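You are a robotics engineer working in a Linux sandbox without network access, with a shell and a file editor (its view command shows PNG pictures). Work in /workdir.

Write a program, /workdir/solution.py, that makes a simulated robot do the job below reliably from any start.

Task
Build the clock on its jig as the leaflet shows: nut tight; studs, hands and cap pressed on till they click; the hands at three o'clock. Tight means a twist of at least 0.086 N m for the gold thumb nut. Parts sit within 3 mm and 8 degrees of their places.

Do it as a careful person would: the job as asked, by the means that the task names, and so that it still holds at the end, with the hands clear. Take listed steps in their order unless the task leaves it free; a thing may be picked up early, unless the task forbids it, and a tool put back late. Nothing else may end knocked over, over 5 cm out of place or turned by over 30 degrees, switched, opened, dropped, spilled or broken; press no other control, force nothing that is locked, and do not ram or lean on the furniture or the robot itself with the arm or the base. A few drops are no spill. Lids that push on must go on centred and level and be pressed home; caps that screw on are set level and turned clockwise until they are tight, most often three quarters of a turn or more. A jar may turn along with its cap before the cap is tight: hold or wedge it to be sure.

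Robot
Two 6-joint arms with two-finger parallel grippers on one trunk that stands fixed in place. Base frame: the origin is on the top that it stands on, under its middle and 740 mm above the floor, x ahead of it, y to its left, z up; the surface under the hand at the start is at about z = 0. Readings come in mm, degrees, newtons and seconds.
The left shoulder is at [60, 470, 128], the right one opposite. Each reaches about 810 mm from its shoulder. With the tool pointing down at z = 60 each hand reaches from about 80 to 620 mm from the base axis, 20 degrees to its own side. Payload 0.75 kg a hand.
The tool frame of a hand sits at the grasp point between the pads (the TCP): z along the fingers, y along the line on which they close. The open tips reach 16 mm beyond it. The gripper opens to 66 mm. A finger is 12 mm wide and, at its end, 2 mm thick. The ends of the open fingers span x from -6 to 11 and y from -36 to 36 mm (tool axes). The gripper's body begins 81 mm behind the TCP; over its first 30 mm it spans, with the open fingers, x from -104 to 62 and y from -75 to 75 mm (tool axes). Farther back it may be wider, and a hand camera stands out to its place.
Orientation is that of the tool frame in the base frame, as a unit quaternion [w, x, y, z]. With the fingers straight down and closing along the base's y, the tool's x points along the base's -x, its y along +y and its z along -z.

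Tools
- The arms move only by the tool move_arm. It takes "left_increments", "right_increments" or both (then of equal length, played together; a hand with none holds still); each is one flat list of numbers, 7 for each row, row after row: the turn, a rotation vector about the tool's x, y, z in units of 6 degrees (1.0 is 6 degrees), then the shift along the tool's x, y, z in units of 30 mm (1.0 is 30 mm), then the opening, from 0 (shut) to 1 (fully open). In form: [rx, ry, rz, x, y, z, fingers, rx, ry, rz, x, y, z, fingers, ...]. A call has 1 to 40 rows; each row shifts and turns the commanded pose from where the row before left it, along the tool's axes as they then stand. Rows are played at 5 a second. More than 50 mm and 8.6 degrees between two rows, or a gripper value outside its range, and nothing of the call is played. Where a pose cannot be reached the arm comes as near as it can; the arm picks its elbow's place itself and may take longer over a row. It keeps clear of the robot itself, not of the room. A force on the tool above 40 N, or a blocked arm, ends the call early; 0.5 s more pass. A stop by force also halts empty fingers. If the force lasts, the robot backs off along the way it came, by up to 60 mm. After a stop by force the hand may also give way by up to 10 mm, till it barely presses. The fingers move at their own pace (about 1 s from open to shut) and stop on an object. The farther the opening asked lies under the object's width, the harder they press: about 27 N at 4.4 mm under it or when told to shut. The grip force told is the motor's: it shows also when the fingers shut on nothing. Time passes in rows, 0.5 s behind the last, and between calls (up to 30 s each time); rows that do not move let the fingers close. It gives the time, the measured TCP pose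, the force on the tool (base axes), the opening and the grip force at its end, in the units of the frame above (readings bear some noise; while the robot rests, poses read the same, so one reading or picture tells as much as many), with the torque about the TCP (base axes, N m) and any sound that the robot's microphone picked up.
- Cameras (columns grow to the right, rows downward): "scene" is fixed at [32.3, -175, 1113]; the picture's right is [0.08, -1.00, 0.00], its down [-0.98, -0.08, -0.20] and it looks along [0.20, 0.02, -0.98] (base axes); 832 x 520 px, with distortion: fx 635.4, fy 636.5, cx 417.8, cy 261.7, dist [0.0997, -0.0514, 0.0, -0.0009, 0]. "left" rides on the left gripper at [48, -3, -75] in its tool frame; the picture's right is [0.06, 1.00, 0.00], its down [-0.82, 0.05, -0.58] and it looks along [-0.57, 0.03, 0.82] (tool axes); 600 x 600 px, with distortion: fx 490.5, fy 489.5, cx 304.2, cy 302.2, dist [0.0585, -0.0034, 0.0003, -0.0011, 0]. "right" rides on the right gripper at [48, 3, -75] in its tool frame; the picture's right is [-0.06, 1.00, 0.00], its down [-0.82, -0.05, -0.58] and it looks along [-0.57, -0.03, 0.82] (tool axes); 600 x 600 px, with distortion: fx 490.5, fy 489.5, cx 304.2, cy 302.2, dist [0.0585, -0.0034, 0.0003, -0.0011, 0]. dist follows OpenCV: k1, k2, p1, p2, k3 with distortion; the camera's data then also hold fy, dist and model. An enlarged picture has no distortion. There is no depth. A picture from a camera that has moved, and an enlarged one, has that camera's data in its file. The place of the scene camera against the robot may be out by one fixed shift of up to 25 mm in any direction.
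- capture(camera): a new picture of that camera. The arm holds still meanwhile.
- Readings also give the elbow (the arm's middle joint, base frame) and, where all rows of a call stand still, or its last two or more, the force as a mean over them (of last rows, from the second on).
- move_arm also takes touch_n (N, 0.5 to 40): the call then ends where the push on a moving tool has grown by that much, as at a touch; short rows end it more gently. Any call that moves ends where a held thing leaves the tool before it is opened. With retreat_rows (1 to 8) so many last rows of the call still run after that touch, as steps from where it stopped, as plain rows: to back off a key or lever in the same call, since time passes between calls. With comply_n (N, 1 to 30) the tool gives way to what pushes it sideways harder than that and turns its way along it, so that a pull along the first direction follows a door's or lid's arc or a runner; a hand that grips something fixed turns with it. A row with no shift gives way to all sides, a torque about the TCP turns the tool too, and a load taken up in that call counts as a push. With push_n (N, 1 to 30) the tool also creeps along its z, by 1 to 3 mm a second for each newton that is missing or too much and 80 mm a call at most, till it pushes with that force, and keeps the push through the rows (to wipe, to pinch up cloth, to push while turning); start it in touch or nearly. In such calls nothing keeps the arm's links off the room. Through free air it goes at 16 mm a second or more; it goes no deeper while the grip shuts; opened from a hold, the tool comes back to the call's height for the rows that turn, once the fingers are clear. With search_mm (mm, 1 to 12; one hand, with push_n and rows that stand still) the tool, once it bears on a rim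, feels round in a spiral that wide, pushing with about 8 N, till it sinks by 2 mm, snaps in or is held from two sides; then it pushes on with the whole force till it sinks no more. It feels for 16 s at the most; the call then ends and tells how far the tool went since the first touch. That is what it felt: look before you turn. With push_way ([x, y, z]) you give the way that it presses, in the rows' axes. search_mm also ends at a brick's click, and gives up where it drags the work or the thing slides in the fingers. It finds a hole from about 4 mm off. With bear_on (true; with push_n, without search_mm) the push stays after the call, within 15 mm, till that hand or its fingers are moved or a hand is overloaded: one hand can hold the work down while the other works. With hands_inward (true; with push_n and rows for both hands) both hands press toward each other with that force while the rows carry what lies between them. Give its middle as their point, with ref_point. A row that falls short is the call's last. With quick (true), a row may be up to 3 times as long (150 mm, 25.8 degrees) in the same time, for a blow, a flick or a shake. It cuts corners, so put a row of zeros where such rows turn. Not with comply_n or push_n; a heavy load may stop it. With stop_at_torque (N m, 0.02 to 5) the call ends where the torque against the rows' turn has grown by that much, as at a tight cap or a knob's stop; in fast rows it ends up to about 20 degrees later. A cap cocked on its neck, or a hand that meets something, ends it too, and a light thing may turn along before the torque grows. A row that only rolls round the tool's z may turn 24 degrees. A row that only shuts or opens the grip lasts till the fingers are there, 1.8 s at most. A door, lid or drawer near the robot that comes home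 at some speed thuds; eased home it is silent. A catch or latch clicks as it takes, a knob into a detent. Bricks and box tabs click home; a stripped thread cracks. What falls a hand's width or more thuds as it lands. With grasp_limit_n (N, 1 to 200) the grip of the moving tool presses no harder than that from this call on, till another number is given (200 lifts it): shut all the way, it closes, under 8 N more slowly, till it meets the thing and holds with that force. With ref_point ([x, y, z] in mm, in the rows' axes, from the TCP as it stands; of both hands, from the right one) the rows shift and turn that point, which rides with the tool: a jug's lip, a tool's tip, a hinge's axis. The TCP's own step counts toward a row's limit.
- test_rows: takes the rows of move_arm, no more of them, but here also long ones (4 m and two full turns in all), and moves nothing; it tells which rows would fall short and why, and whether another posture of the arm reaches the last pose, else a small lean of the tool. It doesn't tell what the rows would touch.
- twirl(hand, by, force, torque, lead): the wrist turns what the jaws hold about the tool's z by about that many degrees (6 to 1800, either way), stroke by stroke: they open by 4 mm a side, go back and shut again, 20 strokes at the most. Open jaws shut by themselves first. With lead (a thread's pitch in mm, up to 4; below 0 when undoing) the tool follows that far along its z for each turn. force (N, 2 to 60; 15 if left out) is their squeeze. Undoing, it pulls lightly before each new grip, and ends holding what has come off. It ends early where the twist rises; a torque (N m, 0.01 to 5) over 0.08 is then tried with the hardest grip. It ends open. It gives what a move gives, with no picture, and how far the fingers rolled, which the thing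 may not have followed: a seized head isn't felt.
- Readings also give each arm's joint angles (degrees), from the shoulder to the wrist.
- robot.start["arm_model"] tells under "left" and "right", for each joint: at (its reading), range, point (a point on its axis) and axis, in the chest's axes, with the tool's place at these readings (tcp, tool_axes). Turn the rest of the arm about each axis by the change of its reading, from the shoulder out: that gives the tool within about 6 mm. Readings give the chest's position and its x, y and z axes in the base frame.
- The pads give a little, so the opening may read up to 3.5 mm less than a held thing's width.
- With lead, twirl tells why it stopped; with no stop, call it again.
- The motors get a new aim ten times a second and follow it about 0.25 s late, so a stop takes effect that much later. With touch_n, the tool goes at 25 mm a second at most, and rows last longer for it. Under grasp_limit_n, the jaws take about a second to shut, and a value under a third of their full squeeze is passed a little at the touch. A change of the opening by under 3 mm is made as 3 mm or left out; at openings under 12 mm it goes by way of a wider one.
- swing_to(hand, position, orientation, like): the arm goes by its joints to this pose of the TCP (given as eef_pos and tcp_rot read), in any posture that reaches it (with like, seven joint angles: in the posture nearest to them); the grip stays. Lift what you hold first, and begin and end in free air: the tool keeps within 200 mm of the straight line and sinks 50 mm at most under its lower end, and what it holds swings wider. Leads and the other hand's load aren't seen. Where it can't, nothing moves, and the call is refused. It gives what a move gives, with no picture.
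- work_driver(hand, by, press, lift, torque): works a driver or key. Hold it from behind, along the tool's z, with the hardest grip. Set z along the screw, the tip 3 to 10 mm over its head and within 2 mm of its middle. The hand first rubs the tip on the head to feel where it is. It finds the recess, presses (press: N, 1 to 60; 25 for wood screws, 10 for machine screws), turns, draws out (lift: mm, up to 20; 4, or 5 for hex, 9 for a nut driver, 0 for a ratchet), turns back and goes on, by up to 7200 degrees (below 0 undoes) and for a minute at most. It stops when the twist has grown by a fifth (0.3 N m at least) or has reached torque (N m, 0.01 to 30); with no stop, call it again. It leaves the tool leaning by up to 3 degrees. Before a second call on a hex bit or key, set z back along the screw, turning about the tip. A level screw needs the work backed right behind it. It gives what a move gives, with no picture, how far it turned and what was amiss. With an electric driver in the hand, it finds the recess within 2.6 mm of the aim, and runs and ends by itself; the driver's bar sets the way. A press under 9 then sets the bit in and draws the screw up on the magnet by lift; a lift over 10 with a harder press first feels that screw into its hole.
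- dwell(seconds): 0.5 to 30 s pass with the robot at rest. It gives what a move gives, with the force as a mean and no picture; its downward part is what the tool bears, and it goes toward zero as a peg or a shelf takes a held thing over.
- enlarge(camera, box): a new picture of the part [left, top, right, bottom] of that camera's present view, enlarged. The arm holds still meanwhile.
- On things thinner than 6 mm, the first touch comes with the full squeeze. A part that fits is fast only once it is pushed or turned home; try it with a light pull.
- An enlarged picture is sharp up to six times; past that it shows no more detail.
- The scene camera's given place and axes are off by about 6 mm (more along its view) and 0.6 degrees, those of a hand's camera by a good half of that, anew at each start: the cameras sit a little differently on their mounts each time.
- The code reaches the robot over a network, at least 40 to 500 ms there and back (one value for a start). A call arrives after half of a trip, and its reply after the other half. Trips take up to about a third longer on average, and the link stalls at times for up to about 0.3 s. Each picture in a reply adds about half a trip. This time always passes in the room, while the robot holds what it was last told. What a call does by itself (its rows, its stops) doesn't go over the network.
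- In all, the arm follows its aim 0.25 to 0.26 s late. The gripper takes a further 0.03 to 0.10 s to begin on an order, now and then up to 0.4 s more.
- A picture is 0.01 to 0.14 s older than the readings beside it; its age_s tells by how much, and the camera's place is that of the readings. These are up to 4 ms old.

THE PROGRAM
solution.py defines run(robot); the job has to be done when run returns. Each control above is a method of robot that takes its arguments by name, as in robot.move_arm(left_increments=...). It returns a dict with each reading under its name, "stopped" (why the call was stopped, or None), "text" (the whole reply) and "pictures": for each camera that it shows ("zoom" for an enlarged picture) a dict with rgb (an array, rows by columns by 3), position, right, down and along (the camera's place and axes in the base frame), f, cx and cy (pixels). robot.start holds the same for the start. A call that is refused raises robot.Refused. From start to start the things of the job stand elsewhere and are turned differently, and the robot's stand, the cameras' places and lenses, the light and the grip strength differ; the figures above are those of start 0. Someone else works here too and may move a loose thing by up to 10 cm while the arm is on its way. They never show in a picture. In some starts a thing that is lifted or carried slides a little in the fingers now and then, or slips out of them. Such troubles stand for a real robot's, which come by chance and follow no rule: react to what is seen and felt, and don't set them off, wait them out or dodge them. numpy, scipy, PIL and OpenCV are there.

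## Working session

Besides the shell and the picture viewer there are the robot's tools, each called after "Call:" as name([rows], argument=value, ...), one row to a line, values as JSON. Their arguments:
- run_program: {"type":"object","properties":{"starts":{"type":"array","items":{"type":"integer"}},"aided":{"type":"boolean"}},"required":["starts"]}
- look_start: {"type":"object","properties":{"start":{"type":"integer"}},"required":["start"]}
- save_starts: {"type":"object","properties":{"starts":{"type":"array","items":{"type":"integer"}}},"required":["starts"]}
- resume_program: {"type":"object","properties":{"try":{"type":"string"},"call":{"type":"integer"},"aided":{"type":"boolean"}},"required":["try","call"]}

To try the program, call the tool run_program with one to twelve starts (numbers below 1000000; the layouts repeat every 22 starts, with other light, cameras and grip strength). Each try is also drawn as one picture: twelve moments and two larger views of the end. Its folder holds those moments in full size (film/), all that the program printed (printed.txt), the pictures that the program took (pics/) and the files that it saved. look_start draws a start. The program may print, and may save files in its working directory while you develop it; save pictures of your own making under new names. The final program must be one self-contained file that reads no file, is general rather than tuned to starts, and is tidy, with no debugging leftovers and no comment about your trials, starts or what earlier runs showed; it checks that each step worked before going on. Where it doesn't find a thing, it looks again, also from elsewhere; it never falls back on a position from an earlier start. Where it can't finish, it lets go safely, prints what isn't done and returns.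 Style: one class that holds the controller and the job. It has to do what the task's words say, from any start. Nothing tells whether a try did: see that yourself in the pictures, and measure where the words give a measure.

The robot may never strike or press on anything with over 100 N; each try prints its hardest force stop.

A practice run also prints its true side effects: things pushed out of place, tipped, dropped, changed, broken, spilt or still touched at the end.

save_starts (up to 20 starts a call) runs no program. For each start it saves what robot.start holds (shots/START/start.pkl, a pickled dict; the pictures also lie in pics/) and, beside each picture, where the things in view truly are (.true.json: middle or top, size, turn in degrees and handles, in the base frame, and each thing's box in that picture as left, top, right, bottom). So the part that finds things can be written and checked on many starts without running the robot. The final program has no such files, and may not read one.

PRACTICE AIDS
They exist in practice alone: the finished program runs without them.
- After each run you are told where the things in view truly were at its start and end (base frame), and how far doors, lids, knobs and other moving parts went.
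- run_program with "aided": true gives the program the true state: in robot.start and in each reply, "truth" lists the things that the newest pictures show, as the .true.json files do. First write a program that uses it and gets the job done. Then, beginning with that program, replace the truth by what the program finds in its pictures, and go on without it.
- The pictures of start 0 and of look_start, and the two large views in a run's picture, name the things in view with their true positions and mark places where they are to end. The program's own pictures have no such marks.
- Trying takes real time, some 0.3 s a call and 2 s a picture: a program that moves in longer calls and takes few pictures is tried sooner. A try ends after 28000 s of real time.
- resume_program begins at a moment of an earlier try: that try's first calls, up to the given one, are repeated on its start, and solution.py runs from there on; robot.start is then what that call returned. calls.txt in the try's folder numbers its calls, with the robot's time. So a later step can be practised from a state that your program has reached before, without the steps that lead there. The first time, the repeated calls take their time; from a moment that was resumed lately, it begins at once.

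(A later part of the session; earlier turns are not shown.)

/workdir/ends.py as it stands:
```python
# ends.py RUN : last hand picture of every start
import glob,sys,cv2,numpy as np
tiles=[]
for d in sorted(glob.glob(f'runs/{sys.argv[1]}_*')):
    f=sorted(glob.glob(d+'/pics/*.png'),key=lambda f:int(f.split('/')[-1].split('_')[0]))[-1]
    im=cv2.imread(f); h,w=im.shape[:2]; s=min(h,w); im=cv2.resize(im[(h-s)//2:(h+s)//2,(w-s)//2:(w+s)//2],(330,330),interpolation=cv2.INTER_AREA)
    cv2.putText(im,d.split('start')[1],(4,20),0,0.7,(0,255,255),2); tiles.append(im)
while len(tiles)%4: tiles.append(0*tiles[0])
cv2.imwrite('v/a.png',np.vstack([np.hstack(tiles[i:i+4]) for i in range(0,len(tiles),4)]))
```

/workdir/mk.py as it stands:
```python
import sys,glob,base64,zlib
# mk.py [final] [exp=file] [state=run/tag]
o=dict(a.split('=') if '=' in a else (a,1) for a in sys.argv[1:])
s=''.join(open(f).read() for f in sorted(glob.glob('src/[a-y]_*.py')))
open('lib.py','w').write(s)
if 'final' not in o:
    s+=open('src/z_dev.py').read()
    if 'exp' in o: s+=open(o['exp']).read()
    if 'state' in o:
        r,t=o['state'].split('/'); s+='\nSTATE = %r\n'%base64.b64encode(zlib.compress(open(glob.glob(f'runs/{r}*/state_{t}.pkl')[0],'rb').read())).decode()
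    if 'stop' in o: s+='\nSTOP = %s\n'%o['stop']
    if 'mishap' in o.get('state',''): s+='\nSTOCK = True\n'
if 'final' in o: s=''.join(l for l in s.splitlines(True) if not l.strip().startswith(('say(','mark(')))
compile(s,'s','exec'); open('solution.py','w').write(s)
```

Call:
run_program(starts=[122,123,124,125,126,127,128,129,130,131,132,133])

```text
start 122: the program ran to its end; ended at 1171 s after 703 calls; force stops 0; side effects: none; picture: runs/044_start122/film.png
truly, at the start (base frame, mm): clock movement middle [477.0, 77.0, 30.0], turned -18.0 degrees; poured dial middle [242.0, 70.0, 43.0], turned -73.0 degrees; rubber washer middle [345.0, -361.0, 22.0], turned 90.0 degrees; steel washer middle [344.0, -415.0, 21.0], turned 90.0 degrees; gold thumb nut middle [344.0, -467.0, 16.0], turned 90.0 degrees; gold stud middle [245.0, -505.0, 14.0], turned 90.0 degrees; gold stud middle [291.0, -457.0, 14.0], turned 90.0 degrees; gold stud middle [199.0, -409.0, 14.0], turned 90.0 degrees; gold stud middle [199.0, -457.0, 14.0], turned 90.0 degrees; pearl stud middle [200.0, -361.0, 14.0], turned 90.0 degrees; pearl stud middle [245.0, -409.0, 14.0], turned 90.0 degrees; pearl stud middle [199.0, -505.0, 14.0], turned 90.0 degrees; pearl stud middle [292.0, -361.0, 14.0], turned 90.0 degrees; pearl stud middle [245.0, -457.0, 14.0], turned 90.0 degrees; pearl stud middle [291.0, -505.0, 14.0], turned 90.0 degrees; pearl stud middle [291.0, -409.0, 14.0], turned 90.0 degrees
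truly, at the end (base frame, mm): poured dial middle [297.0, -185.0, 49.0], turned -90.0 degrees; steel washer middle [297.0, -185.0, 53.0], turned 114.0 degrees; gold thumb nut middle [298.0, -185.0, 59.0], turned 87.0 degrees; gold stud middle [298.0, -252.0, 55.0], turned 90.0 degrees; gold stud middle [364.0, -185.0, 55.0], turned 178.0 degrees; gold stud middle [230.0, -186.0, 55.0], turned 130.0 degrees; gold stud middle [297.0, -118.0, 55.0], turned 86.0 degrees; pearl stud middle [330.0, -127.0, 55.0], turned 30.0 degrees; pearl stud middle [239.0, -152.0, 55.0], turned 82.0 degrees; pearl stud middle [355.0, -151.0, 55.0], turned -157.0 degrees; pearl stud middle [356.0, -218.0, 55.0], turned 142.0 degrees; pearl stud middle [263.0, -128.0, 55.0], turned 62.0 degrees; pearl stud middle [264.0, -244.0, 55.0], turned 75.0 degrees; pearl stud middle [331.0, -243.0, 55.0], turned 118.0 degrees; pearl stud middle [239.0, -219.0, 55.0], turned 117.0 degrees; short hour hand middle [298.0, -204.0, 69.0], turned -90.0 degrees

start 123: the program ran to its end; ended at 1357 s after 732 calls; force stops 0; side effects: none; picture: runs/044_start123/film.png
truly, at the start (base frame, mm): clock movement middle [495.0, 90.0, 30.0], turned -10.0 degrees; poured dial middle [202.0, -60.0, 43.0], turned -36.0 degrees; rubber washer middle [420.0, -335.0, 22.0], turned 89.0 degrees; steel washer middle [418.0, -389.0, 21.0], turned 89.0 degrees; gold thumb nut middle [417.0, -441.0, 16.0], turned 89.0 degrees; gold stud middle [317.0, -477.0, 14.0], turned 89.0 degrees; gold stud middle [364.0, -430.0, 14.0], turned 89.0 degrees; gold stud middle [274.0, -380.0, 14.0], turned 89.0 degrees; gold stud middle [272.0, -428.0, 14.0], turned 89.0 degrees; pearl stud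 middle [275.0, -332.0, 14.0], turned 89.0 degrees; pearl stud middle [320.0, -381.0, 14.0], turned 89.0 degrees; pearl stud middle [271.0, -476.0, 14.0], turned 89.0 degrees; pearl stud middle [367.0, -334.0, 14.0], turned 89.0 degrees; pearl stud middle [318.0, -429.0, 14.0], turned 89.0 degrees; pearl stud middle [363.0, -478.0, 14.0], turned 89.0 degrees; pearl stud middle [366.0, -382.0, 14.0], turned 89.0 degrees
truly, at the end (base frame, mm): clock movement middle [361.0, -185.0, 57.0], turned -90.0 degrees; poured dial middle [347.0, -186.0, 49.0], turned -90.0 degrees; steel washer middle [348.0, -186.0, 53.0], turned 119.0 degrees; gold thumb nut middle [348.0, -185.0, 59.0], turned 100.0 degrees; gold stud middle [348.0, -253.0, 55.0], turned 113.0 degrees; gold stud middle [414.0, -185.0, 55.0], turned 164.0 degrees; gold stud middle [280.0, -186.0, 55.0], turned 117.0 degrees; gold stud middle [347.0, -119.0, 55.0], turned 49.0 degrees; pearl stud middle [381.0, -128.0, 55.0], turned 25.0 degrees; pearl stud middle [289.0, -153.0, 55.0], turned 117.0 degrees; pearl stud middle [405.0, -152.0, 55.0], turned -157.0 degrees; pearl stud middle [406.0, -219.0, 55.0], turned 137.0 degrees; pearl stud middle [314.0, -128.0, 55.0], turned 88.0 degrees; pearl stud middle [314.0, -244.0, 55.0], turned 110.0 degrees; pearl stud middle [381.0, -244.0, 55.0], turned 117.0 degrees; pearl stud middle [290.0, -220.0, 55.0], turned 117.0 degrees
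cap: it is not where it was

start 124: the program ran to its end; ended at 914 s after 687 calls; force stops 0; side effects: none; picture: runs/044_start124/film.png
truly, at the start (base frame, mm): clock movement middle [419.0, 54.0, 30.0], turned -8.0 degrees; poured dial middle [249.0, 63.0, 43.0], turned -80.0 degrees; rubber washer middle [344.0, -326.0, 22.0], turned 86.0 degrees; steel washer middle [340.0, -380.0, 21.0], turned 86.0 degrees; gold thumb nut middle [337.0, -432.0, 16.0], turned 86.0 degrees; gold stud middle [235.0, -463.0, 14.0], turned 86.0 degrees; gold stud middle [285.0, -419.0, 14.0], turned 86.0 degrees; gold stud middle [196.0, -364.0, 14.0], turned 86.0 degrees; gold stud middle [193.0, -412.0, 14.0], turned 86.0 degrees; pearl stud middle [199.0, -317.0, 14.0], turned 86.0 degrees; pearl stud middle [242.0, -368.0, 14.0], turned 86.0 degrees; pearl stud middle [190.0, -460.0, 14.0], turned 86.0 degrees; pearl stud middle [291.0, -323.0, 14.0], turned 86.0 degrees; pearl stud middle [239.0, -415.0, 14.0], turned 86.0 degrees; pearl stud middle [281.0, -467.0, 14.0], turned 86.0 degrees; pearl stud middle [288.0, -371.0, 14.0], turned 86.0 degrees
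truly, at the end (base frame, mm): poured dial middle [298.0, -185.0, 49.0], turned -90.0 degrees; steel washer middle [298.0, -186.0, 53.0], turned 123.0 degrees; gold thumb nut middle [298.0, -185.0, 59.0], turned 96.0 degrees; gold stud middle [298.0, -252.0, 55.0], turned 108.0 degrees; gold stud middle [365.0, -185.0, 55.0], turned 171.0 degrees; gold stud middle [231.0, -186.0, 55.0], turned 129.0 degrees; gold stud middle [297.0, -118.0, 55.0], turned 63.0 degrees; pearl stud middle [331.0, -127.0, 55.0], turned 26.0 degrees; pearl stud middle [240.0, -152.0, 55.0], turned 118.0 degrees; pearl stud middle [356.0, -152.0, 55.0], turned -136.0 degrees; pearl stud middle [356.0, -219.0, 55.0], turned 138.0 degrees; pearl stud middle [264.0, -128.0, 55.0], turned 46.0 degrees; pearl stud middle [265.0, -244.0, 55.0], turned 114.0 degrees; pearl stud middle [332.0, -243.0, 55.0], turned 114.0 degrees; pearl stud middle [240.0, -219.0, 55.0], turned 110.0 degrees; short hour hand middle [298.0, -204.0, 69.0], turned -89.0 degrees

start 125: the program ran to its end; ended at 971 s after 726 calls; force stops 0; side effects: none; picture: runs/044_start125/film.png
truly, at the start (base frame, mm): clock movement middle [468.0, 122.0, 30.0], turned -15.0 degrees; poured dial middle [234.0, 29.0, 43.0], turned -42.0 degrees; rubber washer middle [336.0, -324.0, 22.0], turned 97.0 degrees; steel washer middle [343.0, -378.0, 21.0], turned 97.0 degrees; gold thumb nut middle [350.0, -429.0, 16.0], turned 97.0 degrees; gold stud middle [257.0, -480.0, 14.0], turned 97.0 degrees; gold stud middle [296.0, -426.0, 14.0], turned 97.0 degrees; gold stud middle [199.0, -390.0, 14.0], turned 97.0 degrees; gold stud middle [205.0, -438.0, 14.0], turned 97.0 degrees; pearl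 stud middle [192.0, -343.0, 14.0], turned 97.0 degrees; pearl stud middle [244.0, -385.0, 14.0], turned 97.0 degrees; pearl stud middle [211.0, -486.0, 14.0], turned 97.0 degrees; pearl stud middle [284.0, -331.0, 14.0], turned 97.0 degrees; pearl stud middle [250.0, -432.0, 14.0], turned 97.0 degrees; pearl stud middle [302.0, -474.0, 14.0], turned 97.0 degrees; pearl stud middle [290.0, -379.0, 14.0], turned 97.0 degrees
truly, at the end (base frame, mm): clock movement middle [311.0, -185.0, 57.0], turned -90.0 degrees; poured dial middle [298.0, -185.0, 49.0], turned -90.0 degrees; rubber washer middle [298.0, -185.0, 44.0], turned 116.0 degrees; steel washer middle [298.0, -185.0, 53.0], turned 118.0 degrees; gold thumb nut middle [298.0, -185.0, 59.0], turned 96.0 degrees; gold stud middle [297.0, -252.0, 55.0], turned 129.0 degrees; gold stud middle [365.0, -186.0, 55.0], turned 178.0 degrees; gold stud middle [231.0, -185.0, 55.0], turned 126.0 degrees; gold stud middle [298.0, -118.0, 55.0], turned 58.0 degrees; pearl stud middle [331.0, -127.0, 55.0], turned 22.0 degrees; pearl stud middle [240.0, -152.0, 55.0], turned 126.0 degrees; pearl stud middle [356.0, -152.0, 55.0], turned -148.0 degrees; pearl stud middle [355.0, -219.0, 55.0], turned 150.0 degrees; pearl stud middle [264.0, -127.0, 55.0], turned 89.0 degrees; pearl stud middle [264.0, -243.0, 55.0], turned 121.0 degrees; pearl stud middle [331.0, -243.0, 55.0], turned 129.0 degrees

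start 126: the program ran to its end; ended at 1121 s after 723 calls; force stops 0; side effects: none; picture: runs/044_start126/film.png
truly, at the start (base frame, mm): clock movement middle [393.0, 60.0, 30.0], turned 13.0 degrees; poured dial middle [187.0, 26.0, 43.0], turned -51.0 degrees; rubber washer middle [370.0, -371.0, 22.0], turned 83.0 degrees; steel washer middle [364.0, -425.0, 21.0], turned 83.0 degrees; gold thumb nut middle [357.0, -476.0, 16.0], turned 83.0 degrees; gold stud middle [254.0, -502.0, 14.0], turned 83.0 degrees; gold stud middle [306.0, -460.0, 14.0], turned 83.0 degrees; gold stud middle [220.0, -401.0, 14.0], turned 83.0 degrees; gold stud middle [214.0, -448.0, 14.0], turned 83.0 degrees; pearl stud middle [226.0, -353.0, 14.0], turned 83.0 degrees; pearl stud middle [266.0, -407.0, 14.0], turned 83.0 degrees; pearl stud middle [208.0, -496.0, 14.0], turned 83.0 degrees; pearl stud middle [318.0, -365.0, 14.0], turned 83.0 degrees; pearl stud middle [260.0, -454.0, 14.0], turned 83.0 degrees; pearl stud middle [300.0, -508.0, 14.0], turned 83.0 degrees; pearl stud middle [312.0, -412.0, 14.0], turned 83.0 degrees
truly, at the end (base frame, mm): clock movement middle [360.0, -186.0, 57.0], turned -90.0 degrees; poured dial middle [347.0, -186.0, 49.0], turned -89.0 degrees; steel washer middle [347.0, -186.0, 53.0], turned 120.0 degrees; gold thumb nut middle [347.0, -186.0, 59.0], turned 93.0 degrees; gold stud middle [348.0, -253.0, 55.0], turned 69.0 degrees; gold stud middle [414.0, -185.0, 55.0], turned 171.0 degrees; gold stud middle [280.0, -187.0, 55.0], turned 116.0 degrees; gold stud middle [346.0, -119.0, 55.0], turned 56.0 degrees; pearl stud middle [379.0, -127.0, 55.0], turned 23.0 degrees; pearl stud middle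 [288.0, -153.0, 55.0], turned 112.0 degrees; pearl stud middle [404.0, -151.0, 55.0], turned -156.0 degrees; pearl stud middle [405.0, -218.0, 55.0], turned 132.0 degrees; pearl stud middle [312.0, -128.0, 55.0], turned 79.0 degrees; pearl stud middle [314.0, -244.0, 55.0], turned 68.0 degrees; pearl stud middle [381.0, -243.0, 55.0], turned 112.0 degrees; pearl stud middle [289.0, -220.0, 55.0], turned 111.0 degrees

start 127: the program ran to its end; ended at 1164 s after 773 calls; force stops 0; side effects: none; picture: runs/044_start127/film.png
truly, at the start (base frame, mm): clock movement middle [418.0, 77.0, 30.0], turned -9.0 degrees; poured dial middle [215.0, 63.0, 43.0], turned -56.0 degrees; rubber washer middle [324.0, -319.0, 22.0], turned 95.0 degrees; steel washer middle [329.0, -372.0, 21.0], turned 95.0 degrees; gold thumb nut middle [333.0, -424.0, 16.0], turned 95.0 degrees; gold stud middle [237.0, -470.0, 14.0], turned 95.0 degrees; gold stud middle [279.0, -419.0, 14.0], turned 95.0 degrees; gold stud middle [184.0, -379.0, 14.0], turned 95.0 degrees; gold stud middle [188.0, -426.0, 14.0], turned 95.0 degrees; pearl stud middle [180.0, -331.0, 14.0], turned 95.0 degrees; pearl stud middle [229.0, -375.0, 14.0], turned 95.0 degrees; pearl stud middle [192.0, -474.0, 14.0], turned 95.0 degrees; pearl stud middle [271.0, -323.0, 14.0], turned 95.0 degrees; pearl stud middle [233.0, -422.0, 14.0], turned 95.0 degrees; pearl stud middle [283.0, -466.0, 14.0], turned 95.0 degrees; pearl stud middle [275.0, -371.0, 14.0], turned 95.0 degrees
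truly, at the end (base frame, mm): poured dial middle [297.0, -185.0, 49.0], turned -90.0 degrees; steel washer middle [297.0, -184.0, 53.0], turned 117.0 degrees; gold thumb nut middle [298.0, -185.0, 59.0], turned 93.0 degrees; gold stud middle [298.0, -252.0, 55.0], turned 119.0 degrees; gold stud middle [364.0, -184.0, 55.0], turned -179.0 degrees; gold stud middle [230.0, -185.0, 55.0], turned 138.0 degrees; gold stud middle [297.0, -118.0, 55.0], turned 48.0 degrees; pearl stud middle [331.0, -126.0, 55.0], turned 20.0 degrees; pearl stud middle [239.0, -151.0, 55.0], turned 127.0 degrees; pearl stud middle [355.0, -151.0, 55.0], turned -135.0 degrees; pearl stud middle [355.0, -218.0, 55.0], turned 148.0 degrees; pearl stud middle [264.0, -127.0, 55.0], turned 55.0 degrees; pearl stud middle [264.0, -243.0, 55.0], turned 123.0 degrees; pearl stud middle [331.0, -243.0, 55.0], turned 127.0 degrees; pearl stud middle [239.0, -218.0, 55.0], turned 134.0 degrees; short hour hand middle [298.0, -203.0, 69.0], turned -90.0 degrees
cap: it is not where it was

start 128: the program ran to its end; ended at 954 s after 693 calls; force stops 0; side effects: none; picture: runs/044_start128/film.png
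truly, at the start (base frame, mm): clock movement middle [424.0, 107.0, 30.0], turned 1.0 degrees; poured dial middle [234.0, 17.0, 43.0], turned -101.0 degrees; rubber washer middle [332.0, -340.0, 22.0], turned 102.0 degrees; steel washer middle [343.0, -392.0, 21.0], turned 102.0 degrees; gold thumb nut middle [354.0, -443.0, 16.0], turned 102.0 degrees; gold stud middle [265.0, -501.0, 14.0], turned 102.0 degrees; gold stud middle [300.0, -444.0, 14.0], turned 102.0 degrees; gold stud middle [200.0, -416.0, 14.0], turned 102.0 degrees; gold stud middle [210.0, -463.0, 14.0], turned 102.0 degrees; pearl stud middle [190.0, -369.0, 14.0], turned 102.0 degrees; pearl stud middle [245.0, -407.0, 14.0], turned 102.0 degrees; pearl stud middle [220.0, -510.0, 14.0], turned 102.0 degrees; pearl stud middle [280.0, -350.0, 14.0], turned 102.0 degrees; pearl stud middle [255.0, -454.0, 14.0], turned 102.0 degrees; pearl stud middle [310.0, -491.0, 14.0], turned 102.0 degrees; pearl stud middle [290.0, -397.0, 14.0], turned 102.0 degrees
truly, at the end (base frame, mm): poured dial middle [298.0, -185.0, 49.0], turned -90.0 degrees; steel washer middle [298.0, -185.0, 53.0], turned 117.0 degrees; gold thumb nut middle [298.0, -185.0, 59.0], turned 96.0 degrees; gold stud middle [298.0, -252.0, 55.0], turned 86.0 degrees; gold stud middle [365.0, -185.0, 55.0], turned -166.0 degrees; gold stud middle [231.0, -185.0, 55.0], turned 131.0 degrees; gold stud middle [298.0, -118.0, 55.0], turned 70.0 degrees; pearl stud middle [331.0, -127.0, 55.0], turned 56.0 degrees; pearl stud middle [240.0, -152.0, 55.0], turned 100.0 degrees; pearl stud middle [356.0, -151.0, 55.0], turned -153.0 degrees; pearl stud middle [356.0, -218.0, 55.0], turned 150.0 degrees; pearl stud middle [264.0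, -127.0, 55.0], turned 102.0 degrees; pearl stud middle [265.0, -243.0, 55.0], turned 102.0 degrees; pearl stud middle [332.0, -243.0, 55.0], turned 134.0 degrees; pearl stud middle [240.0, -219.0, 55.0], turned 130.0 degrees; short hour hand middle [298.0, -204.0, 69.0], turned -90.0 degrees

start 129: the program ran to its end; ended at 998 s after 735 calls; force stops 0; side effects: none; picture: runs/044_start129/film.png
truly, at the start (base frame, mm): clock movement middle [481.0, 102.0, 30.0], turned 28.0 degrees; poured dial middle [221.0, 7.0, 43.0], turned -38.0 degrees; rubber washer middle [349.0, -348.0, 22.0], turned 76.0 degrees; steel washer middle [336.0, -401.0, 21.0], turned 76.0 degrees; gold thumb nut middle [323.0, -451.0, 16.0], turned 76.0 degrees; gold stud middle [218.0, -464.0, 14.0], turned 76.0 degrees; gold stud middle [274.0, -429.0, 14.0], turned 76.0 degrees; gold stud middle [196.0, -360.0, 14.0], turned 76.0 degrees; gold stud middle [185.0, -406.0, 14.0], turned 76.0 degrees; pearl stud middle [208.0, -313.0, 14.0], turned 76.0 degrees; pearl stud middle [241.0, -371.0, 14.0], turned 76.0 degrees; pearl stud middle [173.0, -453.0, 14.0], turned 76.0 degrees; pearl stud middle [297.0, -335.0, 14.0], turned 76.0 degrees; pearl stud middle [229.0, -417.0, 14.0], turned 76.0 degrees; pearl stud middle [262.0, -475.0, 14.0], turned 76.0 degrees; pearl stud middle [286.0, -382.0, 14.0], turned 76.0 degrees
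truly, at the end (base frame, mm): clock movement middle [311.0, -185.0, 57.0], turned -91.0 degrees; poured dial middle [298.0, -186.0, 49.0], turned -90.0 degrees; rubber washer middle [298.0, -185.0, 44.0], turned 119.0 degrees; steel washer middle [298.0, -186.0, 53.0], turned 116.0 degrees; gold thumb nut middle [298.0, -185.0, 59.0], turned 67.0 degrees; gold stud middle [298.0, -253.0, 55.0], turned 108.0 degrees; gold stud middle [365.0, -185.0, 55.0], turned 157.0 degrees; gold stud middle [231.0, -186.0, 55.0], turned 104.0 degrees; gold stud middle [297.0, -119.0, 55.0], turned 34.0 degrees; pearl stud middle [331.0, -127.0, 55.0], turned 16.0 degrees; pearl stud middle [240.0, -152.0, 55.0], turned 104.0 degrees; pearl stud middle [356.0, -152.0, 55.0], turned -169.0 degrees; pearl stud middle [356.0, -219.0, 55.0], turned 124.0 degrees; pearl stud middle [264.0, -128.0, 55.0], turned 76.0 degrees; pearl stud middle [264.0, -244.0, 55.0], turned 100.0 degrees; pearl stud middle [331.0, -243.0, 55.0], turned 104.0 degrees
nut: it is not where it was

start 130: the program ran to its end; ended at 1046 s after 725 calls; force stops 0; side effects: none; picture: runs/044_start130/film.png
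truly, at the start (base frame, mm): clock movement middle [419.0, 93.0, 30.0], turned 19.0 degrees; poured dial middle [228.0, 53.0, 43.0], turned -91.0 degrees; rubber washer middle [320.0, -357.0, 22.0], turned 99.0 degrees; steel washer middle [329.0, -410.0, 21.0], turned 99.0 degrees; gold thumb nut middle [337.0, -461.0, 16.0], turned 99.0 degrees; gold stud middle [245.0, -515.0, 14.0], turned 99.0 degrees; gold stud middle [283.0, -460.0, 14.0], turned 99.0 degrees; gold stud middle [185.0, -427.0, 14.0], turned 99.0 degrees; gold stud middle [192.0, -474.0, 14.0], turned 99.0 degrees; pearl stud middle [177.0, -380.0, 14.0], turned 99.0 degrees; pearl stud middle [230.0, -420.0, 14.0], turned 99.0 degrees; pearl stud middle [200.0, -522.0, 14.0], turned 99.0 degrees; pearl stud middle [268.0, -365.0, 14.0], turned 99.0 degrees; pearl stud middle [238.0, -467.0, 14.0], turned 99.0 degrees; pearl stud middle [291.0, -507.0, 14.0], turned 99.0 degrees; pearl stud middle [276.0, -412.0, 14.0], turned 99.0 degrees
truly, at the end (base frame, mm): poured dial middle [298.0, -186.0, 49.0], turned -90.0 degrees; steel washer middle [298.0, -186.0, 53.0], turned 118.0 degrees; gold thumb nut middle [298.0, -185.0, 59.0], turned 83.0 degrees; gold stud middle [298.0, -253.0, 55.0], turned 85.0 degrees; gold stud middle [365.0, -185.0, 55.0], turned -173.0 degrees; gold stud middle [231.0, -186.0, 55.0], turned 127.0 degrees; gold stud middle [297.0, -119.0, 55.0], turned 79.0 degrees; pearl stud middle [331.0, -128.0, 55.0], turned 39.0 degrees; pearl stud middle [240.0, -153.0, 55.0], turned 95.0 degrees; pearl stud middle [356.0, -152.0, 55.0], turned -156.0 degrees; pearl stud middle [356.0, -219.0, 55.0], turned 151.0 degrees; pearl stud middle [264.0, -128.0, 55.0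], turned 82.0 degrees; pearl stud middle [265.0, -244.0, 55.0], turned 85.0 degrees; pearl stud middle [332.0, -244.0, 55.0], turned 128.0 degrees; pearl stud middle [240.0, -220.0, 55.0], turned 146.0 degrees; short hour hand middle [298.0, -204.0, 69.0], turned -90.0 degrees

start 131: the program ran to its end; ended at 992 s after 756 calls; force stops 0; side effects: none; picture: runs/044_start131/film.png
truly, at the start (base frame, mm): clock movement middle [475.0, 113.0, 30.0], turned 29.0 degrees; poured dial middle [239.0, -7.0, 43.0], turned -79.0 degrees; rubber washer middle [353.0, -323.0, 22.0], turned 91.0 degrees; steel washer middle [354.0, -377.0, 21.0], turned 91.0 degrees; gold thumb nut middle [354.0, -429.0, 16.0], turned 91.0 degrees; gold stud middle [255.0, -468.0, 14.0], turned 91.0 degrees; gold stud middle [301.0, -420.0, 14.0], turned 91.0 degrees; gold stud middle [208.0, -373.0, 14.0], turned 91.0 degrees; gold stud middle [209.0, -421.0, 14.0], turned 91.0 degrees; pearl stud middle [208.0, -325.0, 14.0], turned 91.0 degrees; pearl stud middle [254.0, -372.0, 14.0], turned 91.0 degrees; pearl stud middle [209.0, -469.0, 14.0], turned 91.0 degrees; pearl stud middle [300.0, -324.0, 14.0], turned 91.0 degrees; pearl stud middle [255.0, -420.0, 14.0], turned 91.0 degrees; pearl stud middle [301.0, -468.0, 14.0], turned 91.0 degrees; pearl stud middle [300.0, -372.0, 14.0], turned 91.0 degrees
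truly, at the end (base frame, mm): clock movement middle [362.0, -185.0, 57.0], turned -90.0 degrees; poured dial middle [349.0, -184.0, 49.0], turned -90.0 degrees; steel washer middle [348.0, -184.0, 53.0], turned 117.0 degrees; gold thumb nut middle [349.0, -185.0, 59.0], turned 102.0 degrees; gold stud middle [348.0, -251.0, 55.0], turned 119.0 degrees; gold stud middle [416.0, -184.0, 55.0], turned 171.0 degrees; gold stud middle [282.0, -183.0, 55.0], turned 102.0 degrees; gold stud middle [349.0, -117.0, 55.0], turned 35.0 degrees; pearl stud middle [383.0, -126.0, 55.0], turned 30.0 degrees; pearl stud middle [291.0, -150.0, 55.0], turned 119.0 degrees; pearl stud middle [407.0, -151.0, 55.0], turned -143.0 degrees; pearl stud middle [406.0, -218.0, 55.0], turned 142.0 degrees; pearl stud middle [316.0, -126.0, 55.0], turned 91.0 degrees; pearl stud middle [315.0, -242.0, 55.0], turned 114.0 degrees; pearl stud middle [382.0, -242.0, 55.0], turned 123.0 degrees; pearl stud middle [290.0, -217.0, 55.0], turned 118.0 degrees

start 132: the program ran to its end; ended at 979 s after 741 calls; force stops 0; side effects: none; picture: runs/044_start132/film.png
truly, at the start (base frame, mm): clock movement middle [436.0, 119.0, 30.0], turned -3.0 degrees; poured dial middle [261.0, -19.0, 43.0], turned -41.0 degrees; rubber washer middle [340.0, -316.0, 22.0], turned 98.0 degrees; steel washer middle [347.0, -369.0, 21.0], turned 98.0 degrees; gold thumb nut middle [354.0, -421.0, 16.0], turned 98.0 degrees; gold stud middle [261.0, -471.0, 14.0], turned 98.0 degrees; gold stud middle [300.0, -418.0, 14.0], turned 98.0 degrees; gold stud middle [203.0, -382.0, 14.0], turned 98.0 degrees; gold stud middle [209.0, -430.0, 14.0], turned 98.0 degrees; pearl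 stud middle [196.0, -335.0, 14.0], turned 98.0 degrees; pearl stud middle [248.0, -376.0, 14.0], turned 98.0 degrees; pearl stud middle [216.0, -478.0, 14.0], turned 98.0 degrees; pearl stud middle [288.0, -323.0, 14.0], turned 98.0 degrees; pearl stud middle [255.0, -424.0, 14.0], turned 98.0 degrees; pearl stud middle [307.0, -465.0, 14.0], turned 98.0 degrees; pearl stud middle [294.0, -370.0, 14.0], turned 98.0 degrees
truly, at the end (base frame, mm): clock movement middle [311.0, -185.0, 57.0], turned -90.0 degrees; poured dial middle [297.0, -186.0, 49.0], turned -90.0 degrees; steel washer middle [298.0, -186.0, 53.0], turned 116.0 degrees; gold thumb nut middle [298.0, -185.0, 59.0], turned 86.0 degrees; gold stud middle [298.0, -253.0, 55.0], turned 121.0 degrees; gold stud middle [364.0, -186.0, 55.0], turned 179.0 degrees; gold stud middle [230.0, -186.0, 55.0], turned 145.0 degrees; gold stud middle [297.0, -119.0, 55.0], turned 83.0 degrees; pearl stud middle [330.0, -128.0, 55.0], turned 37.0 degrees; pearl stud middle [239.0, -153.0, 55.0], turned 126.0 degrees; pearl stud middle [355.0, -152.0, 55.0], turned -121.0 degrees; pearl stud middle [355.0, -219.0, 55.0], turned 150.0 degrees; pearl stud middle [263.0, -128.0, 55.0], turned 85.0 degrees; pearl stud middle [264.0, -244.0, 55.0], turned 125.0 degrees; pearl stud middle [331.0, -244.0, 55.0], turned 126.0 degrees; pearl stud middle [239.0, -220.0, 55.0], turned 126.0 degrees

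start 133: the program ran to its end; ended at 1039 s after 715 calls; force stops 0; side effects: none; picture: runs/044_start133/film.png
truly, at the start (base frame, mm): clock movement middle [426.0, 31.0, 30.0], turned -1.0 degrees; poured dial middle [265.0, 35.0, 43.0], turned -68.0 degrees; rubber washer middle [353.0, -338.0, 22.0], turned 93.0 degrees; steel washer middle [356.0, -392.0, 21.0], turned 93.0 degrees; gold thumb nut middle [358.0, -444.0, 16.0], turned 93.0 degrees; gold stud middle [261.0, -486.0, 14.0], turned 93.0 degrees; gold stud middle [305.0, -436.0, 14.0], turned 93.0 degrees; gold stud middle [211.0, -392.0, 14.0], turned 93.0 degrees; gold stud middle [213.0, -440.0, 14.0], turned 93.0 degrees; pearl stud middle [209.0, -344.0, 14.0], turned 93.0 degrees; pearl stud middle [257.0, -390.0, 14.0], turned 93.0 degrees; pearl stud middle [215.0, -488.0, 14.0], turned 93.0 degrees; pearl stud middle [300.0, -340.0, 14.0], turned 93.0 degrees; pearl stud middle [259.0, -438.0, 14.0], turned 93.0 degrees; pearl stud middle [307.0, -484.0, 14.0], turned 93.0 degrees; pearl stud middle [303.0, -388.0, 14.0], turned 93.0 degrees
truly, at the end (base frame, mm): clock movement middle [361.0, -185.0, 57.0], turned -90.0 degrees; poured dial middle [348.0, -185.0, 49.0], turned -90.0 degrees; steel washer middle [347.0, -185.0, 53.0], turned 119.0 degrees; gold thumb nut middle [348.0, -185.0, 59.0], turned 98.0 degrees; gold stud middle [347.0, -252.0, 55.0], turned 93.0 degrees; gold stud middle [415.0, -185.0, 55.0], turned 169.0 degrees; gold stud middle [281.0, -185.0, 55.0], turned 125.0 degrees; gold stud middle [348.0, -118.0, 55.0], turned 53.0 degrees; pearl stud middle [381.0, -127.0, 55.0], turned 17.0 degrees; pearl stud middle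 [290.0, -151.0, 55.0], turned 121.0 degrees; pearl stud middle [406.0, -152.0, 55.0], turned -157.0 degrees; pearl stud middle [405.0, -219.0, 55.0], turned 145.0 degrees; pearl stud middle [314.0, -127.0, 55.0], turned 92.0 degrees; pearl stud middle [314.0, -243.0, 55.0], turned 148.0 degrees; pearl stud middle [381.0, -243.0, 55.0], turned 125.0 degrees; pearl stud middle [289.0, -218.0, 55.0], turned 120.0 degrees
```

```bash
cd /workdir; ls runs/044_start129 | head; for d in runs/044_*; do echo $d snaps $(grep -c -i "snap" $d/calls.txt) other $(grep -o -i "pop\|crack\|thud" $d/calls.txt | sort | uniq -c | tr '\n' ' ') printed: $(cat $d/printed.txt | tr '\n' ';'); done; sed -n 300,303p runs/044_start129/calls.txt | cut -c1-300; python3 ends.py 044
```

```text
calls.txt
film
film.png
pics
printed.txt
solution.py
runs/044_start122 snaps 0 other printed:
runs/044_start123 snaps 0 other printed: cap: it is not where it was;
runs/044_start124 snaps 0 other printed:
runs/044_start125 snaps 0 other printed:
runs/044_start126 snaps 0 other printed:
runs/044_start127 snaps 0 other printed: cap: it is not where it was;
runs/044_start128 snaps 0 other printed:
runs/044_start129 snaps 0 other printed: nut: it is not where it was;
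runs/044_start130 snaps 0 other printed:
runs/044_start131 snaps 0 other printed:
runs/044_start132 snaps 0 other printed:
runs/044_start133 snaps 0 other printed:
300 488.0 s move_arm
301 489.9 s move_arm
302 491.5 s move_arm
303 493.2 s move_arm
```

View /workdir/v/a.png

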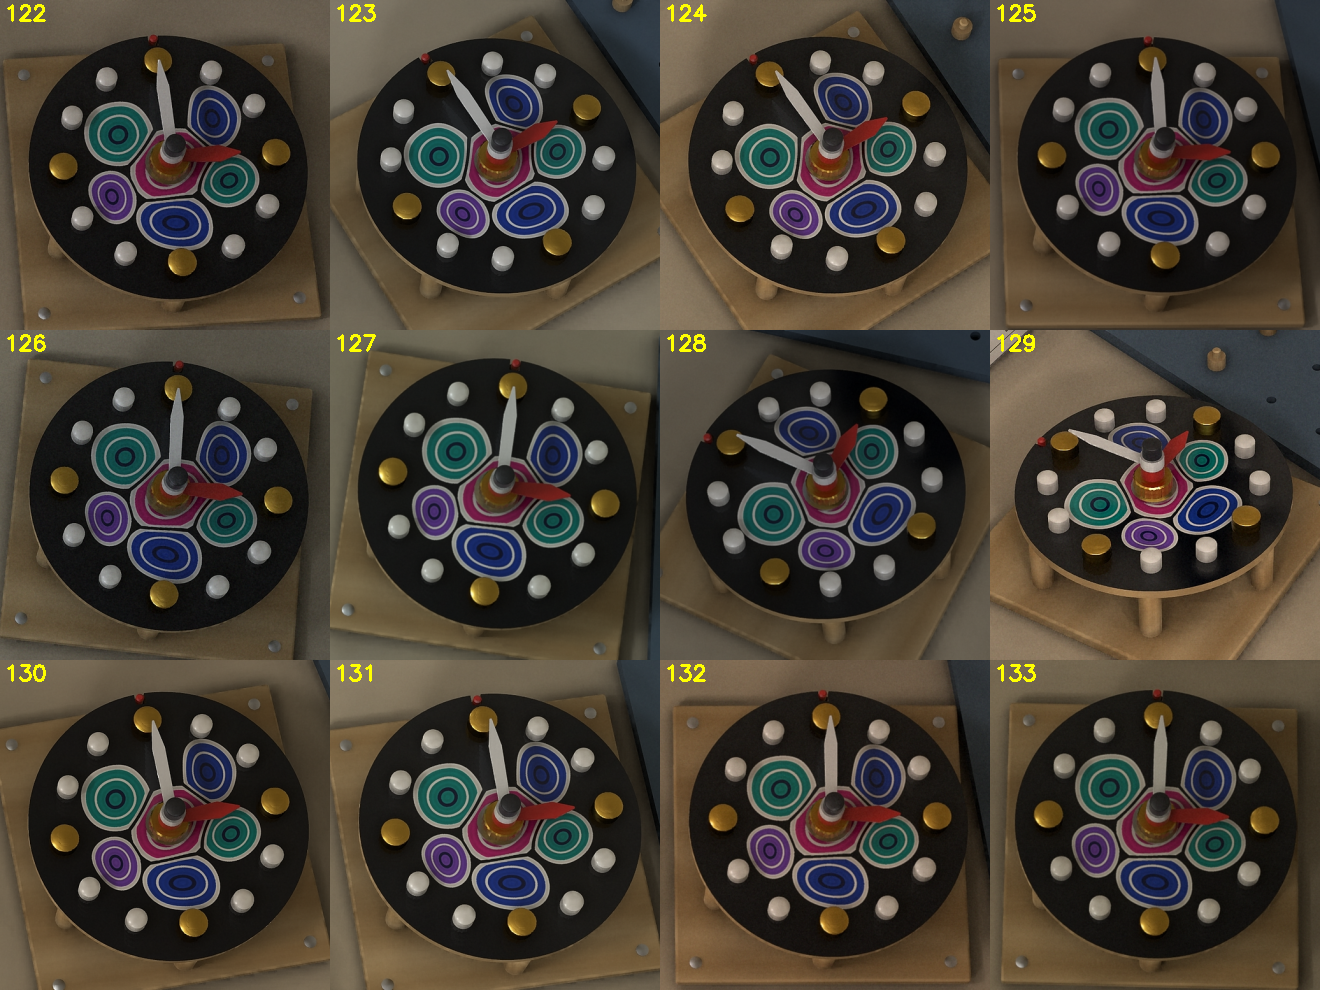

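```bash
cd /workdir && sed -n 150,310p runs/044_start129/calls.txt | awk '{printf "%s:%s%s ", $1, substr($4,1,1), int($2)} END {print ""}'; ls runs/044_start129/pics | grep png | awk -F_ '$1>150 && $1<310' | tr '\n' ' '; grep -n -i "twist\|TW" runs/043_start110/out.txt | tail -12 | cut -c1-160
```

```text
150:m249 151:m250 152:m252 153:c252 154:m255 155:c255 156:m257 157:c257 158:m258 159:m259 160:m260 161:m261 162:m262 163:m263 164:m264 165:m265 166:m266 167:m267 168:m268 169:m270 170:c270 171:m274 172:c274 173:m276 174:m279 175:e279 176:e279 177:e279 178:m282 179:c282 180:m285 181:c285 182:m287 183:m288 184:m289 185:m290 186:c290 187:m294 188:c294 189:m295 190:c295 191:m297 192:m297 193:m298 194:m300 195:m301 196:m302 197:m303 198:m304 199:m305 200:m306 201:m307 202:m308 203:m309 204:c309 205:m311 206:m312 207:m313 208:m314 209:m316 210:m317 211:m319 212:m321 213:m321 214:m322 215:m331 216:c331 217:m333 218:m334 219:m335 220:m337 221:m338 222:m340 223:m342 224:m343 225:m345 226:m347 227:m348 228:m350 229:m351 230:m352 231:m361 232:c361 233:m362 234:m363 235:m365 236:m367 237:m368 238:m370 239:m372 240:m373 241:m375 242:m376 243:m378 244:m379 245:m380 246:m389 247:c389 248:m391 249:m392 250:m394 251:m395 252:m397 253:m399 254:m400 255:m402 256:m404 257:m405 258:m407 259:m408 260:m409 261:m418 262:c418 263:m420 264:m421 265:m423 266:m425 267:m426 268:m428 269:m430 270:m431 271:m433 272:m435 273:m435 274:m436 275:m445 276:c445 277:m447 278:m448 279:m449 280:m451 281:m453 282:m454 283:m456 284:m458 285:m460 286:m461 287:m463 288:m465 289:m465 290:m466 291:m475 292:c475 293:m477 294:m478 295:m479 296:m481 297:m482 298:m484 299:m486 300:m488 301:m489 302:m491 303:m493 304:m494 305:m495 306:m496 307:m505 308:c505 309:m507 310:m508 
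153_zoom.png 155_zoom.png 157_zoom.png 160_zoom.png 169_zoom.png 171_right.png 173_right.png 179_right.png 181_right.png 183_right.png 197_right.png 199_right.png 202_zoom.png 203_zoom.png 205_zoom.png 207_right.png 209_right.png 214_right.png 216_right.png 219_right.png 233_right.png 247_right.png 264_right.png 280_right.png 297_right.png 
```

```bash
cd /workdir && sed -n 305,345p runs/044_start129/calls.txt | awk '{printf "%s:%s%s ", $1, substr($4,1,1), $2} END {print ""}'; head -3 runs/044_start129/calls.txt; grep -n "say(" src/e_job.py | grep -i "twist\|behind" | cut -c1-200; cat src/z_dev.py | head -100
```

```text
305:m495.7 306:m496.7 307:m505.5 308:c505.6 309:m507.0 310:m508.2 311:m509.9 312:m511.6 313:m513.2 314:m514.8 315:m516.5 316:m518.1 317:m519.9 318:m520.7 319:m521.7 320:m523.2 321:c523.3 322:m525.2 323:s526.1 324:m531.1 325:c531.2 326:m533.4 327:c533.5 328:m535.6 329:m536.6 330:m537.4 331:m538.7 332:m540.1 333:c540.2 334:m544.3 335:c544.4 336:m546.4 337:c546.5 338:m548.5 339:m549.3 340:m550.3 341:m551.4 342:m552.4 343:m553.8 344:c553.9 345:m555.2 
1 0.3 s capture
2 20.3 s enlarge
3 20.9 s capture
617:            say('      nut %.0f lag %.3f felt %.3f' % (nut.turned, WRIST_STIFFNESS * behind, felt))


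# ======================================================================= development hooks
import sys, pickle, time, base64, zlib, traceback, inspect
np.set_printoptions(suppress=True, linewidth=220, precision=2)
DEV = SimpleNamespace(calls=0, log=[], fits=[], out=None, job=None)
def say(*a):
    print(DEV.calls, *a, file=DEV.out); DEV.out.flush()
def show(T):
    return '%s y%.1f t%.1f' % (T[:3, 3].round(1), yaw_of(T), tilt_of(T))
class Spy:
    def __init__(s, robot):
        s._r = robot; s.start = robot.start; s.Refused = robot.Refused; s.keep('start', {}, robot.start)
    def keep(s, name, k, r):
        DEV.log.append((name, k, {a: ({c: {d: e for d, e in p.items() if d != 'rgb'} for c, p in b.items()} if a == 'pictures' else b) for a, b in r.items()}))
    def __getattr__(s, name):
        def call(**k):
            r = getattr(s._r, name)(**k); DEV.calls += 1; s.keep(name, k, r)
            extra = [l for l in r['text'].split('\n') if not l.startswith(('time_s', 'left_', 'right_', 'chest', 'right joints', 'left joints', 'hardest', 'stops so far'))]
            if name not in ('capture', 'enlarge') and (extra or r['stopped']): say('   !!', name, r['stopped'], extra)
            return r
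        return call
_align = align
def align(view, shape, locate, prior):
    fit = _align(view, shape, locate, prior); DEV.fit = fit
    DEV.fits.append((getattr(view, 'call', DEV.calls), fit.at.astype(np.float16), fit.on_edge)); return fit
_new_view = new_view
def new_view(p):
    v = _new_view(p); v.call = DEV.calls; return v
def _wrap(name, after):
    f = getattr(ClockBuilder, name)
    def g(self, *a, **k):
        r = f(self, *a, **k); after(self, r, *a, **k); return r
    setattr(ClockBuilder, name, g)
def _obs(self, r, view, name, *a, **k):
    DEV.log[view.call][2].setdefault('seen', {})[name] = inv(view.camera) @ self.where(name)
    f = DEV.fit; say('see', view.source, name, r, 'm%.2f n%d s%.1f' % (f.match, len(f.at), f.surprise), f.step.round(1), show(self.where(name)))
def _play(self, r, arm, path, *a, **k):
    who = [f.function for f in inspect.stack(0)[2:6] if f.function not in ('g', 'move')][:2]
    e = gap(self.reading(arm), links(path[-1], arm.side)[-1]); T = self.tool(arm)
    say('%.0fs' % self.reply['time_s'], '/'.join(who), arm.name[0], 'n%d' % len(path), 'tips', tips_of(T).round(1), 'err', e[:3].round(1), '%.1f' % norm(e[3:]), 'F', np.round(self.reply[arm.name + '_contact_force']).astype(int), 'w', self.width(arm),
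        *(('q', self.angles(arm).round().astype(int), 'dq', path[-1] - self.angles(arm), 'lag', arm.lag[:, :3].ravel()) if VERBOSE else ()))
    DEV.log[-1][2]['dev'] = dict(side=arm.side, command=arm.command.copy(), q=self.angles(arm), aim=path[-1], free=k.get('free', True))
_wrap('observe', _obs); _wrap('play', _play)
_wrap('calibrate', lambda self, r, arm: say('lens', arm.name, gap(arm.lens, np.eye(4)), 'm%.2f' % DEV.fit.match, DEV.fit.step))
_wrap('fingers', lambda self, r, arm, o, **k: say('fingers', o, '->', r, self.reply[arm.name + '_gripper_force']))
_cl = ClockBuilder.check_load
def check_load(self, arm, view):
    DEV.log[-1][2]['load'] = (DEV.held, arm.load.pose.copy(), arm.lens, self.width(arm)); _cl(self, arm, view)
ClockBuilder.check_load = check_load
_at = ClockBuilder.attempt
def attempt(self, name, *a):
    DEV.held = name; DEV.n = getattr(DEV, 'n', 0) + 1
    if DEV.n > STOP: raise KeyError('stop')
    _at(self, name, *a)
ClockBuilder.attempt = attempt
def _load(self, r, arm, view):
    T = self.carried(arm); tr = DEV.log[-1][2].get('truth')
    if tr:
        tr = tr['things'] if isinstance(tr, dict) else tr
        t = min(tr, key=lambda t: norm(t['centre'] - T[:3, 3]))
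        say('  TRUE', t['name'], (t['centre'] - T[:3, 3]).round(1), 'tilt', t['tilt'], '%.0f' % tilt_of(T), 'yaw %.0f' % wrap(t['yaw'] - yaw_of(T)))
_wrap('check_load', _load)
def mark(self, tag):
    if tag == 'mishap': tag += str(DEV.calls)
    d = {k: v for k, v in self.__dict__.items() if k not in ('robot', 'reply', 'scene', 'steps')}
    d['scene_pic'] = DEV.scene_pic
    for a in ('left', 'right'): d[a] = SimpleNamespace(**{**vars(d[a]), 'load': None})
    pickle.dump(d, open('state_%s.pkl' % tag, 'wb')); say('MARK', tag, 'cpu %.0f' % time.process_time())
    pickle.dump((DEV.log, DEV.fits), open('log.pkl', 'wb'))
def restore(robot, blob):
    self = ClockBuilder.__new__(ClockBuilder); self.__dict__.update(pickle.loads(zlib.decompress(base64.b64decode(blob))))
    self.robot, self.reply = robot, robot.start; DEV.scene_pic = self.__dict__.pop('scene_pic')
    self.scene = self.scene_view({**DEV.scene_pic, 'rgb': np.zeros((520, 832, 3), np.uint8)})
    return self
def run(robot):
    DEV.out = open('out.txt', 'w'); robot = Spy(robot)
    try:
        if STATE: self = restore(robot, STATE)
        else:
            DEV.scene_pic = DEV.log[0][2]['pictures']['scene']; self = ClockBuilder(robot)
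        DEV.job = self
        main(self); mark(self, 'end')
    except Exception as e:
        say(traceback.format_exc()); print(repr(e)[:200], [f.name for f in traceback.extract_tb(e.__traceback__) if f.name != 'g'][3:])
        if DEV.job: mark(DEV.job, 'fail')
    finally:
        pickle.dump((DEV.log, DEV.fits), open('log.pkl', 'wb'))
def main(self):
    if self.built:
        done = len(self.built); saved = [(p, p.placed) for p in self.parts]; steps = self.steps()
        for p in self.parts: p.placed = False
        for _ in range(done): next(steps)
        for p, was in saved: p.placed = was
        self.steps = lambda: steps; DEV.n = done
        if STOCK: self.take_stock()
    self.build()
STOP = 99; STOCK = False; STATE = None; VERBOSE = False
```

```bash
cd /workdir && cat > solution.py <<'EOF'
def run(robot):
    def show(tag, r):
        print(tag, "moment", r["right_moment"], "wrist", r["right_joint angles"][-1], "width", r["right_gripper_width"])
    show("gripping", robot.start)
    show("dwell", robot.dwell(seconds=1))
    show("opened", robot.move_arm(right_increments=[0] * 6 + [0.55]))
    show("dwell", robot.dwell(seconds=1))
EOF
grep -h " nut 2[12]" runs/043_start110/out.txt | tail -7
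```

```text
284       nut 2140 lag 0.013 felt 0.054
290       nut 2150 lag 0.048 felt 0.050
291       nut 2160 lag 0.053 felt 0.085
292       nut 2170 lag 0.082 felt 0.107
293       nut 2180 lag 0.130 felt 0.133
294       nut 2186 lag 0.154 felt 0.214
295       nut 2192 lag 0.184 felt 0.235
```

Call:
resume_program(try="044_start129", call=317)

```text
start 129: the program ran to its end; ended at 524 s after 3 calls; force stops 0; side effects: none; picture: runs/045_start129/film.png
truly, at the start (base frame, mm): clock movement middle [481.0, 102.0, 30.0], turned 28.0 degrees; poured dial middle [221.0, 7.0, 43.0], turned -38.0 degrees; rubber washer middle [349.0, -348.0, 22.0], turned 76.0 degrees; steel washer middle [336.0, -401.0, 21.0], turned 76.0 degrees; gold thumb nut middle [323.0, -451.0, 16.0], turned 76.0 degrees; gold stud middle [218.0, -464.0, 14.0], turned 76.0 degrees; gold stud middle [274.0, -429.0, 14.0], turned 76.0 degrees; gold stud middle [196.0, -360.0, 14.0], turned 76.0 degrees; gold stud middle [185.0, -406.0, 14.0], turned 76.0 degrees; pearl stud middle [208.0, -313.0, 14.0], turned 76.0 degrees; pearl stud middle [241.0, -371.0, 14.0], turned 76.0 degrees; pearl stud middle [173.0, -453.0, 14.0], turned 76.0 degrees; pearl stud middle [297.0, -335.0, 14.0], turned 76.0 degrees; pearl stud middle [229.0, -417.0, 14.0], turned 76.0 degrees; pearl stud middle [262.0, -475.0, 14.0], turned 76.0 degrees; pearl stud middle [286.0, -382.0, 14.0], turned 76.0 degrees
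truly, at the end (base frame, mm): clock movement middle [311.0, -185.0, 57.0], turned -91.0 degrees; poured dial middle [298.0, -185.0, 49.0], turned -90.0 degrees; steel washer middle [298.0, -185.0, 53.0], turned 116.0 degrees; gold thumb nut middle [298.0, -185.0, 59.0], turned 67.0 degrees; gold stud middle [218.0, -464.0, 14.0], turned 76.0 degrees; gold stud middle [274.0, -429.0, 14.0], turned 76.0 degrees; gold stud middle [196.0, -360.0, 14.0], turned 76.0 degrees; gold stud middle [185.0, -406.0, 14.0], turned 76.0 degrees; pearl stud middle [208.0, -313.0, 14.0], turned 76.0 degrees; pearl stud middle [241.0, -371.0, 14.0], turned 76.0 degrees; pearl stud middle [173.0, -453.0, 14.0], turned 76.0 degrees; pearl stud middle [229.0, -417.0, 14.0], turned 76.0 degrees; pearl stud middle [262.0, -475.0, 14.0], turned 76.0 degrees; pearl stud middle [286.0, -382.0, 14.0], turned 76.0 degrees; pearl stud middle [253.0, -324.0, 14.0], turned 76.0 degrees; long minute hand middle [403.0, -482.0, 15.0], turned -14.0 degrees
gripping moment [-0.27, 0.08, 0.28] wrist -110.5 width 22.7
dwell moment [-0.18, 0.1, 0.24] wrist -110.3 width 22.7
opened moment [-0.17, 0.07, 0.08] wrist -109.6 width 36.7
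dwell moment [-0.15, 0.06, 0.09] wrist -109.6 width 36.7
```

```bash
cd /workdir && python3 mk.py
```

```text
(no output)
```

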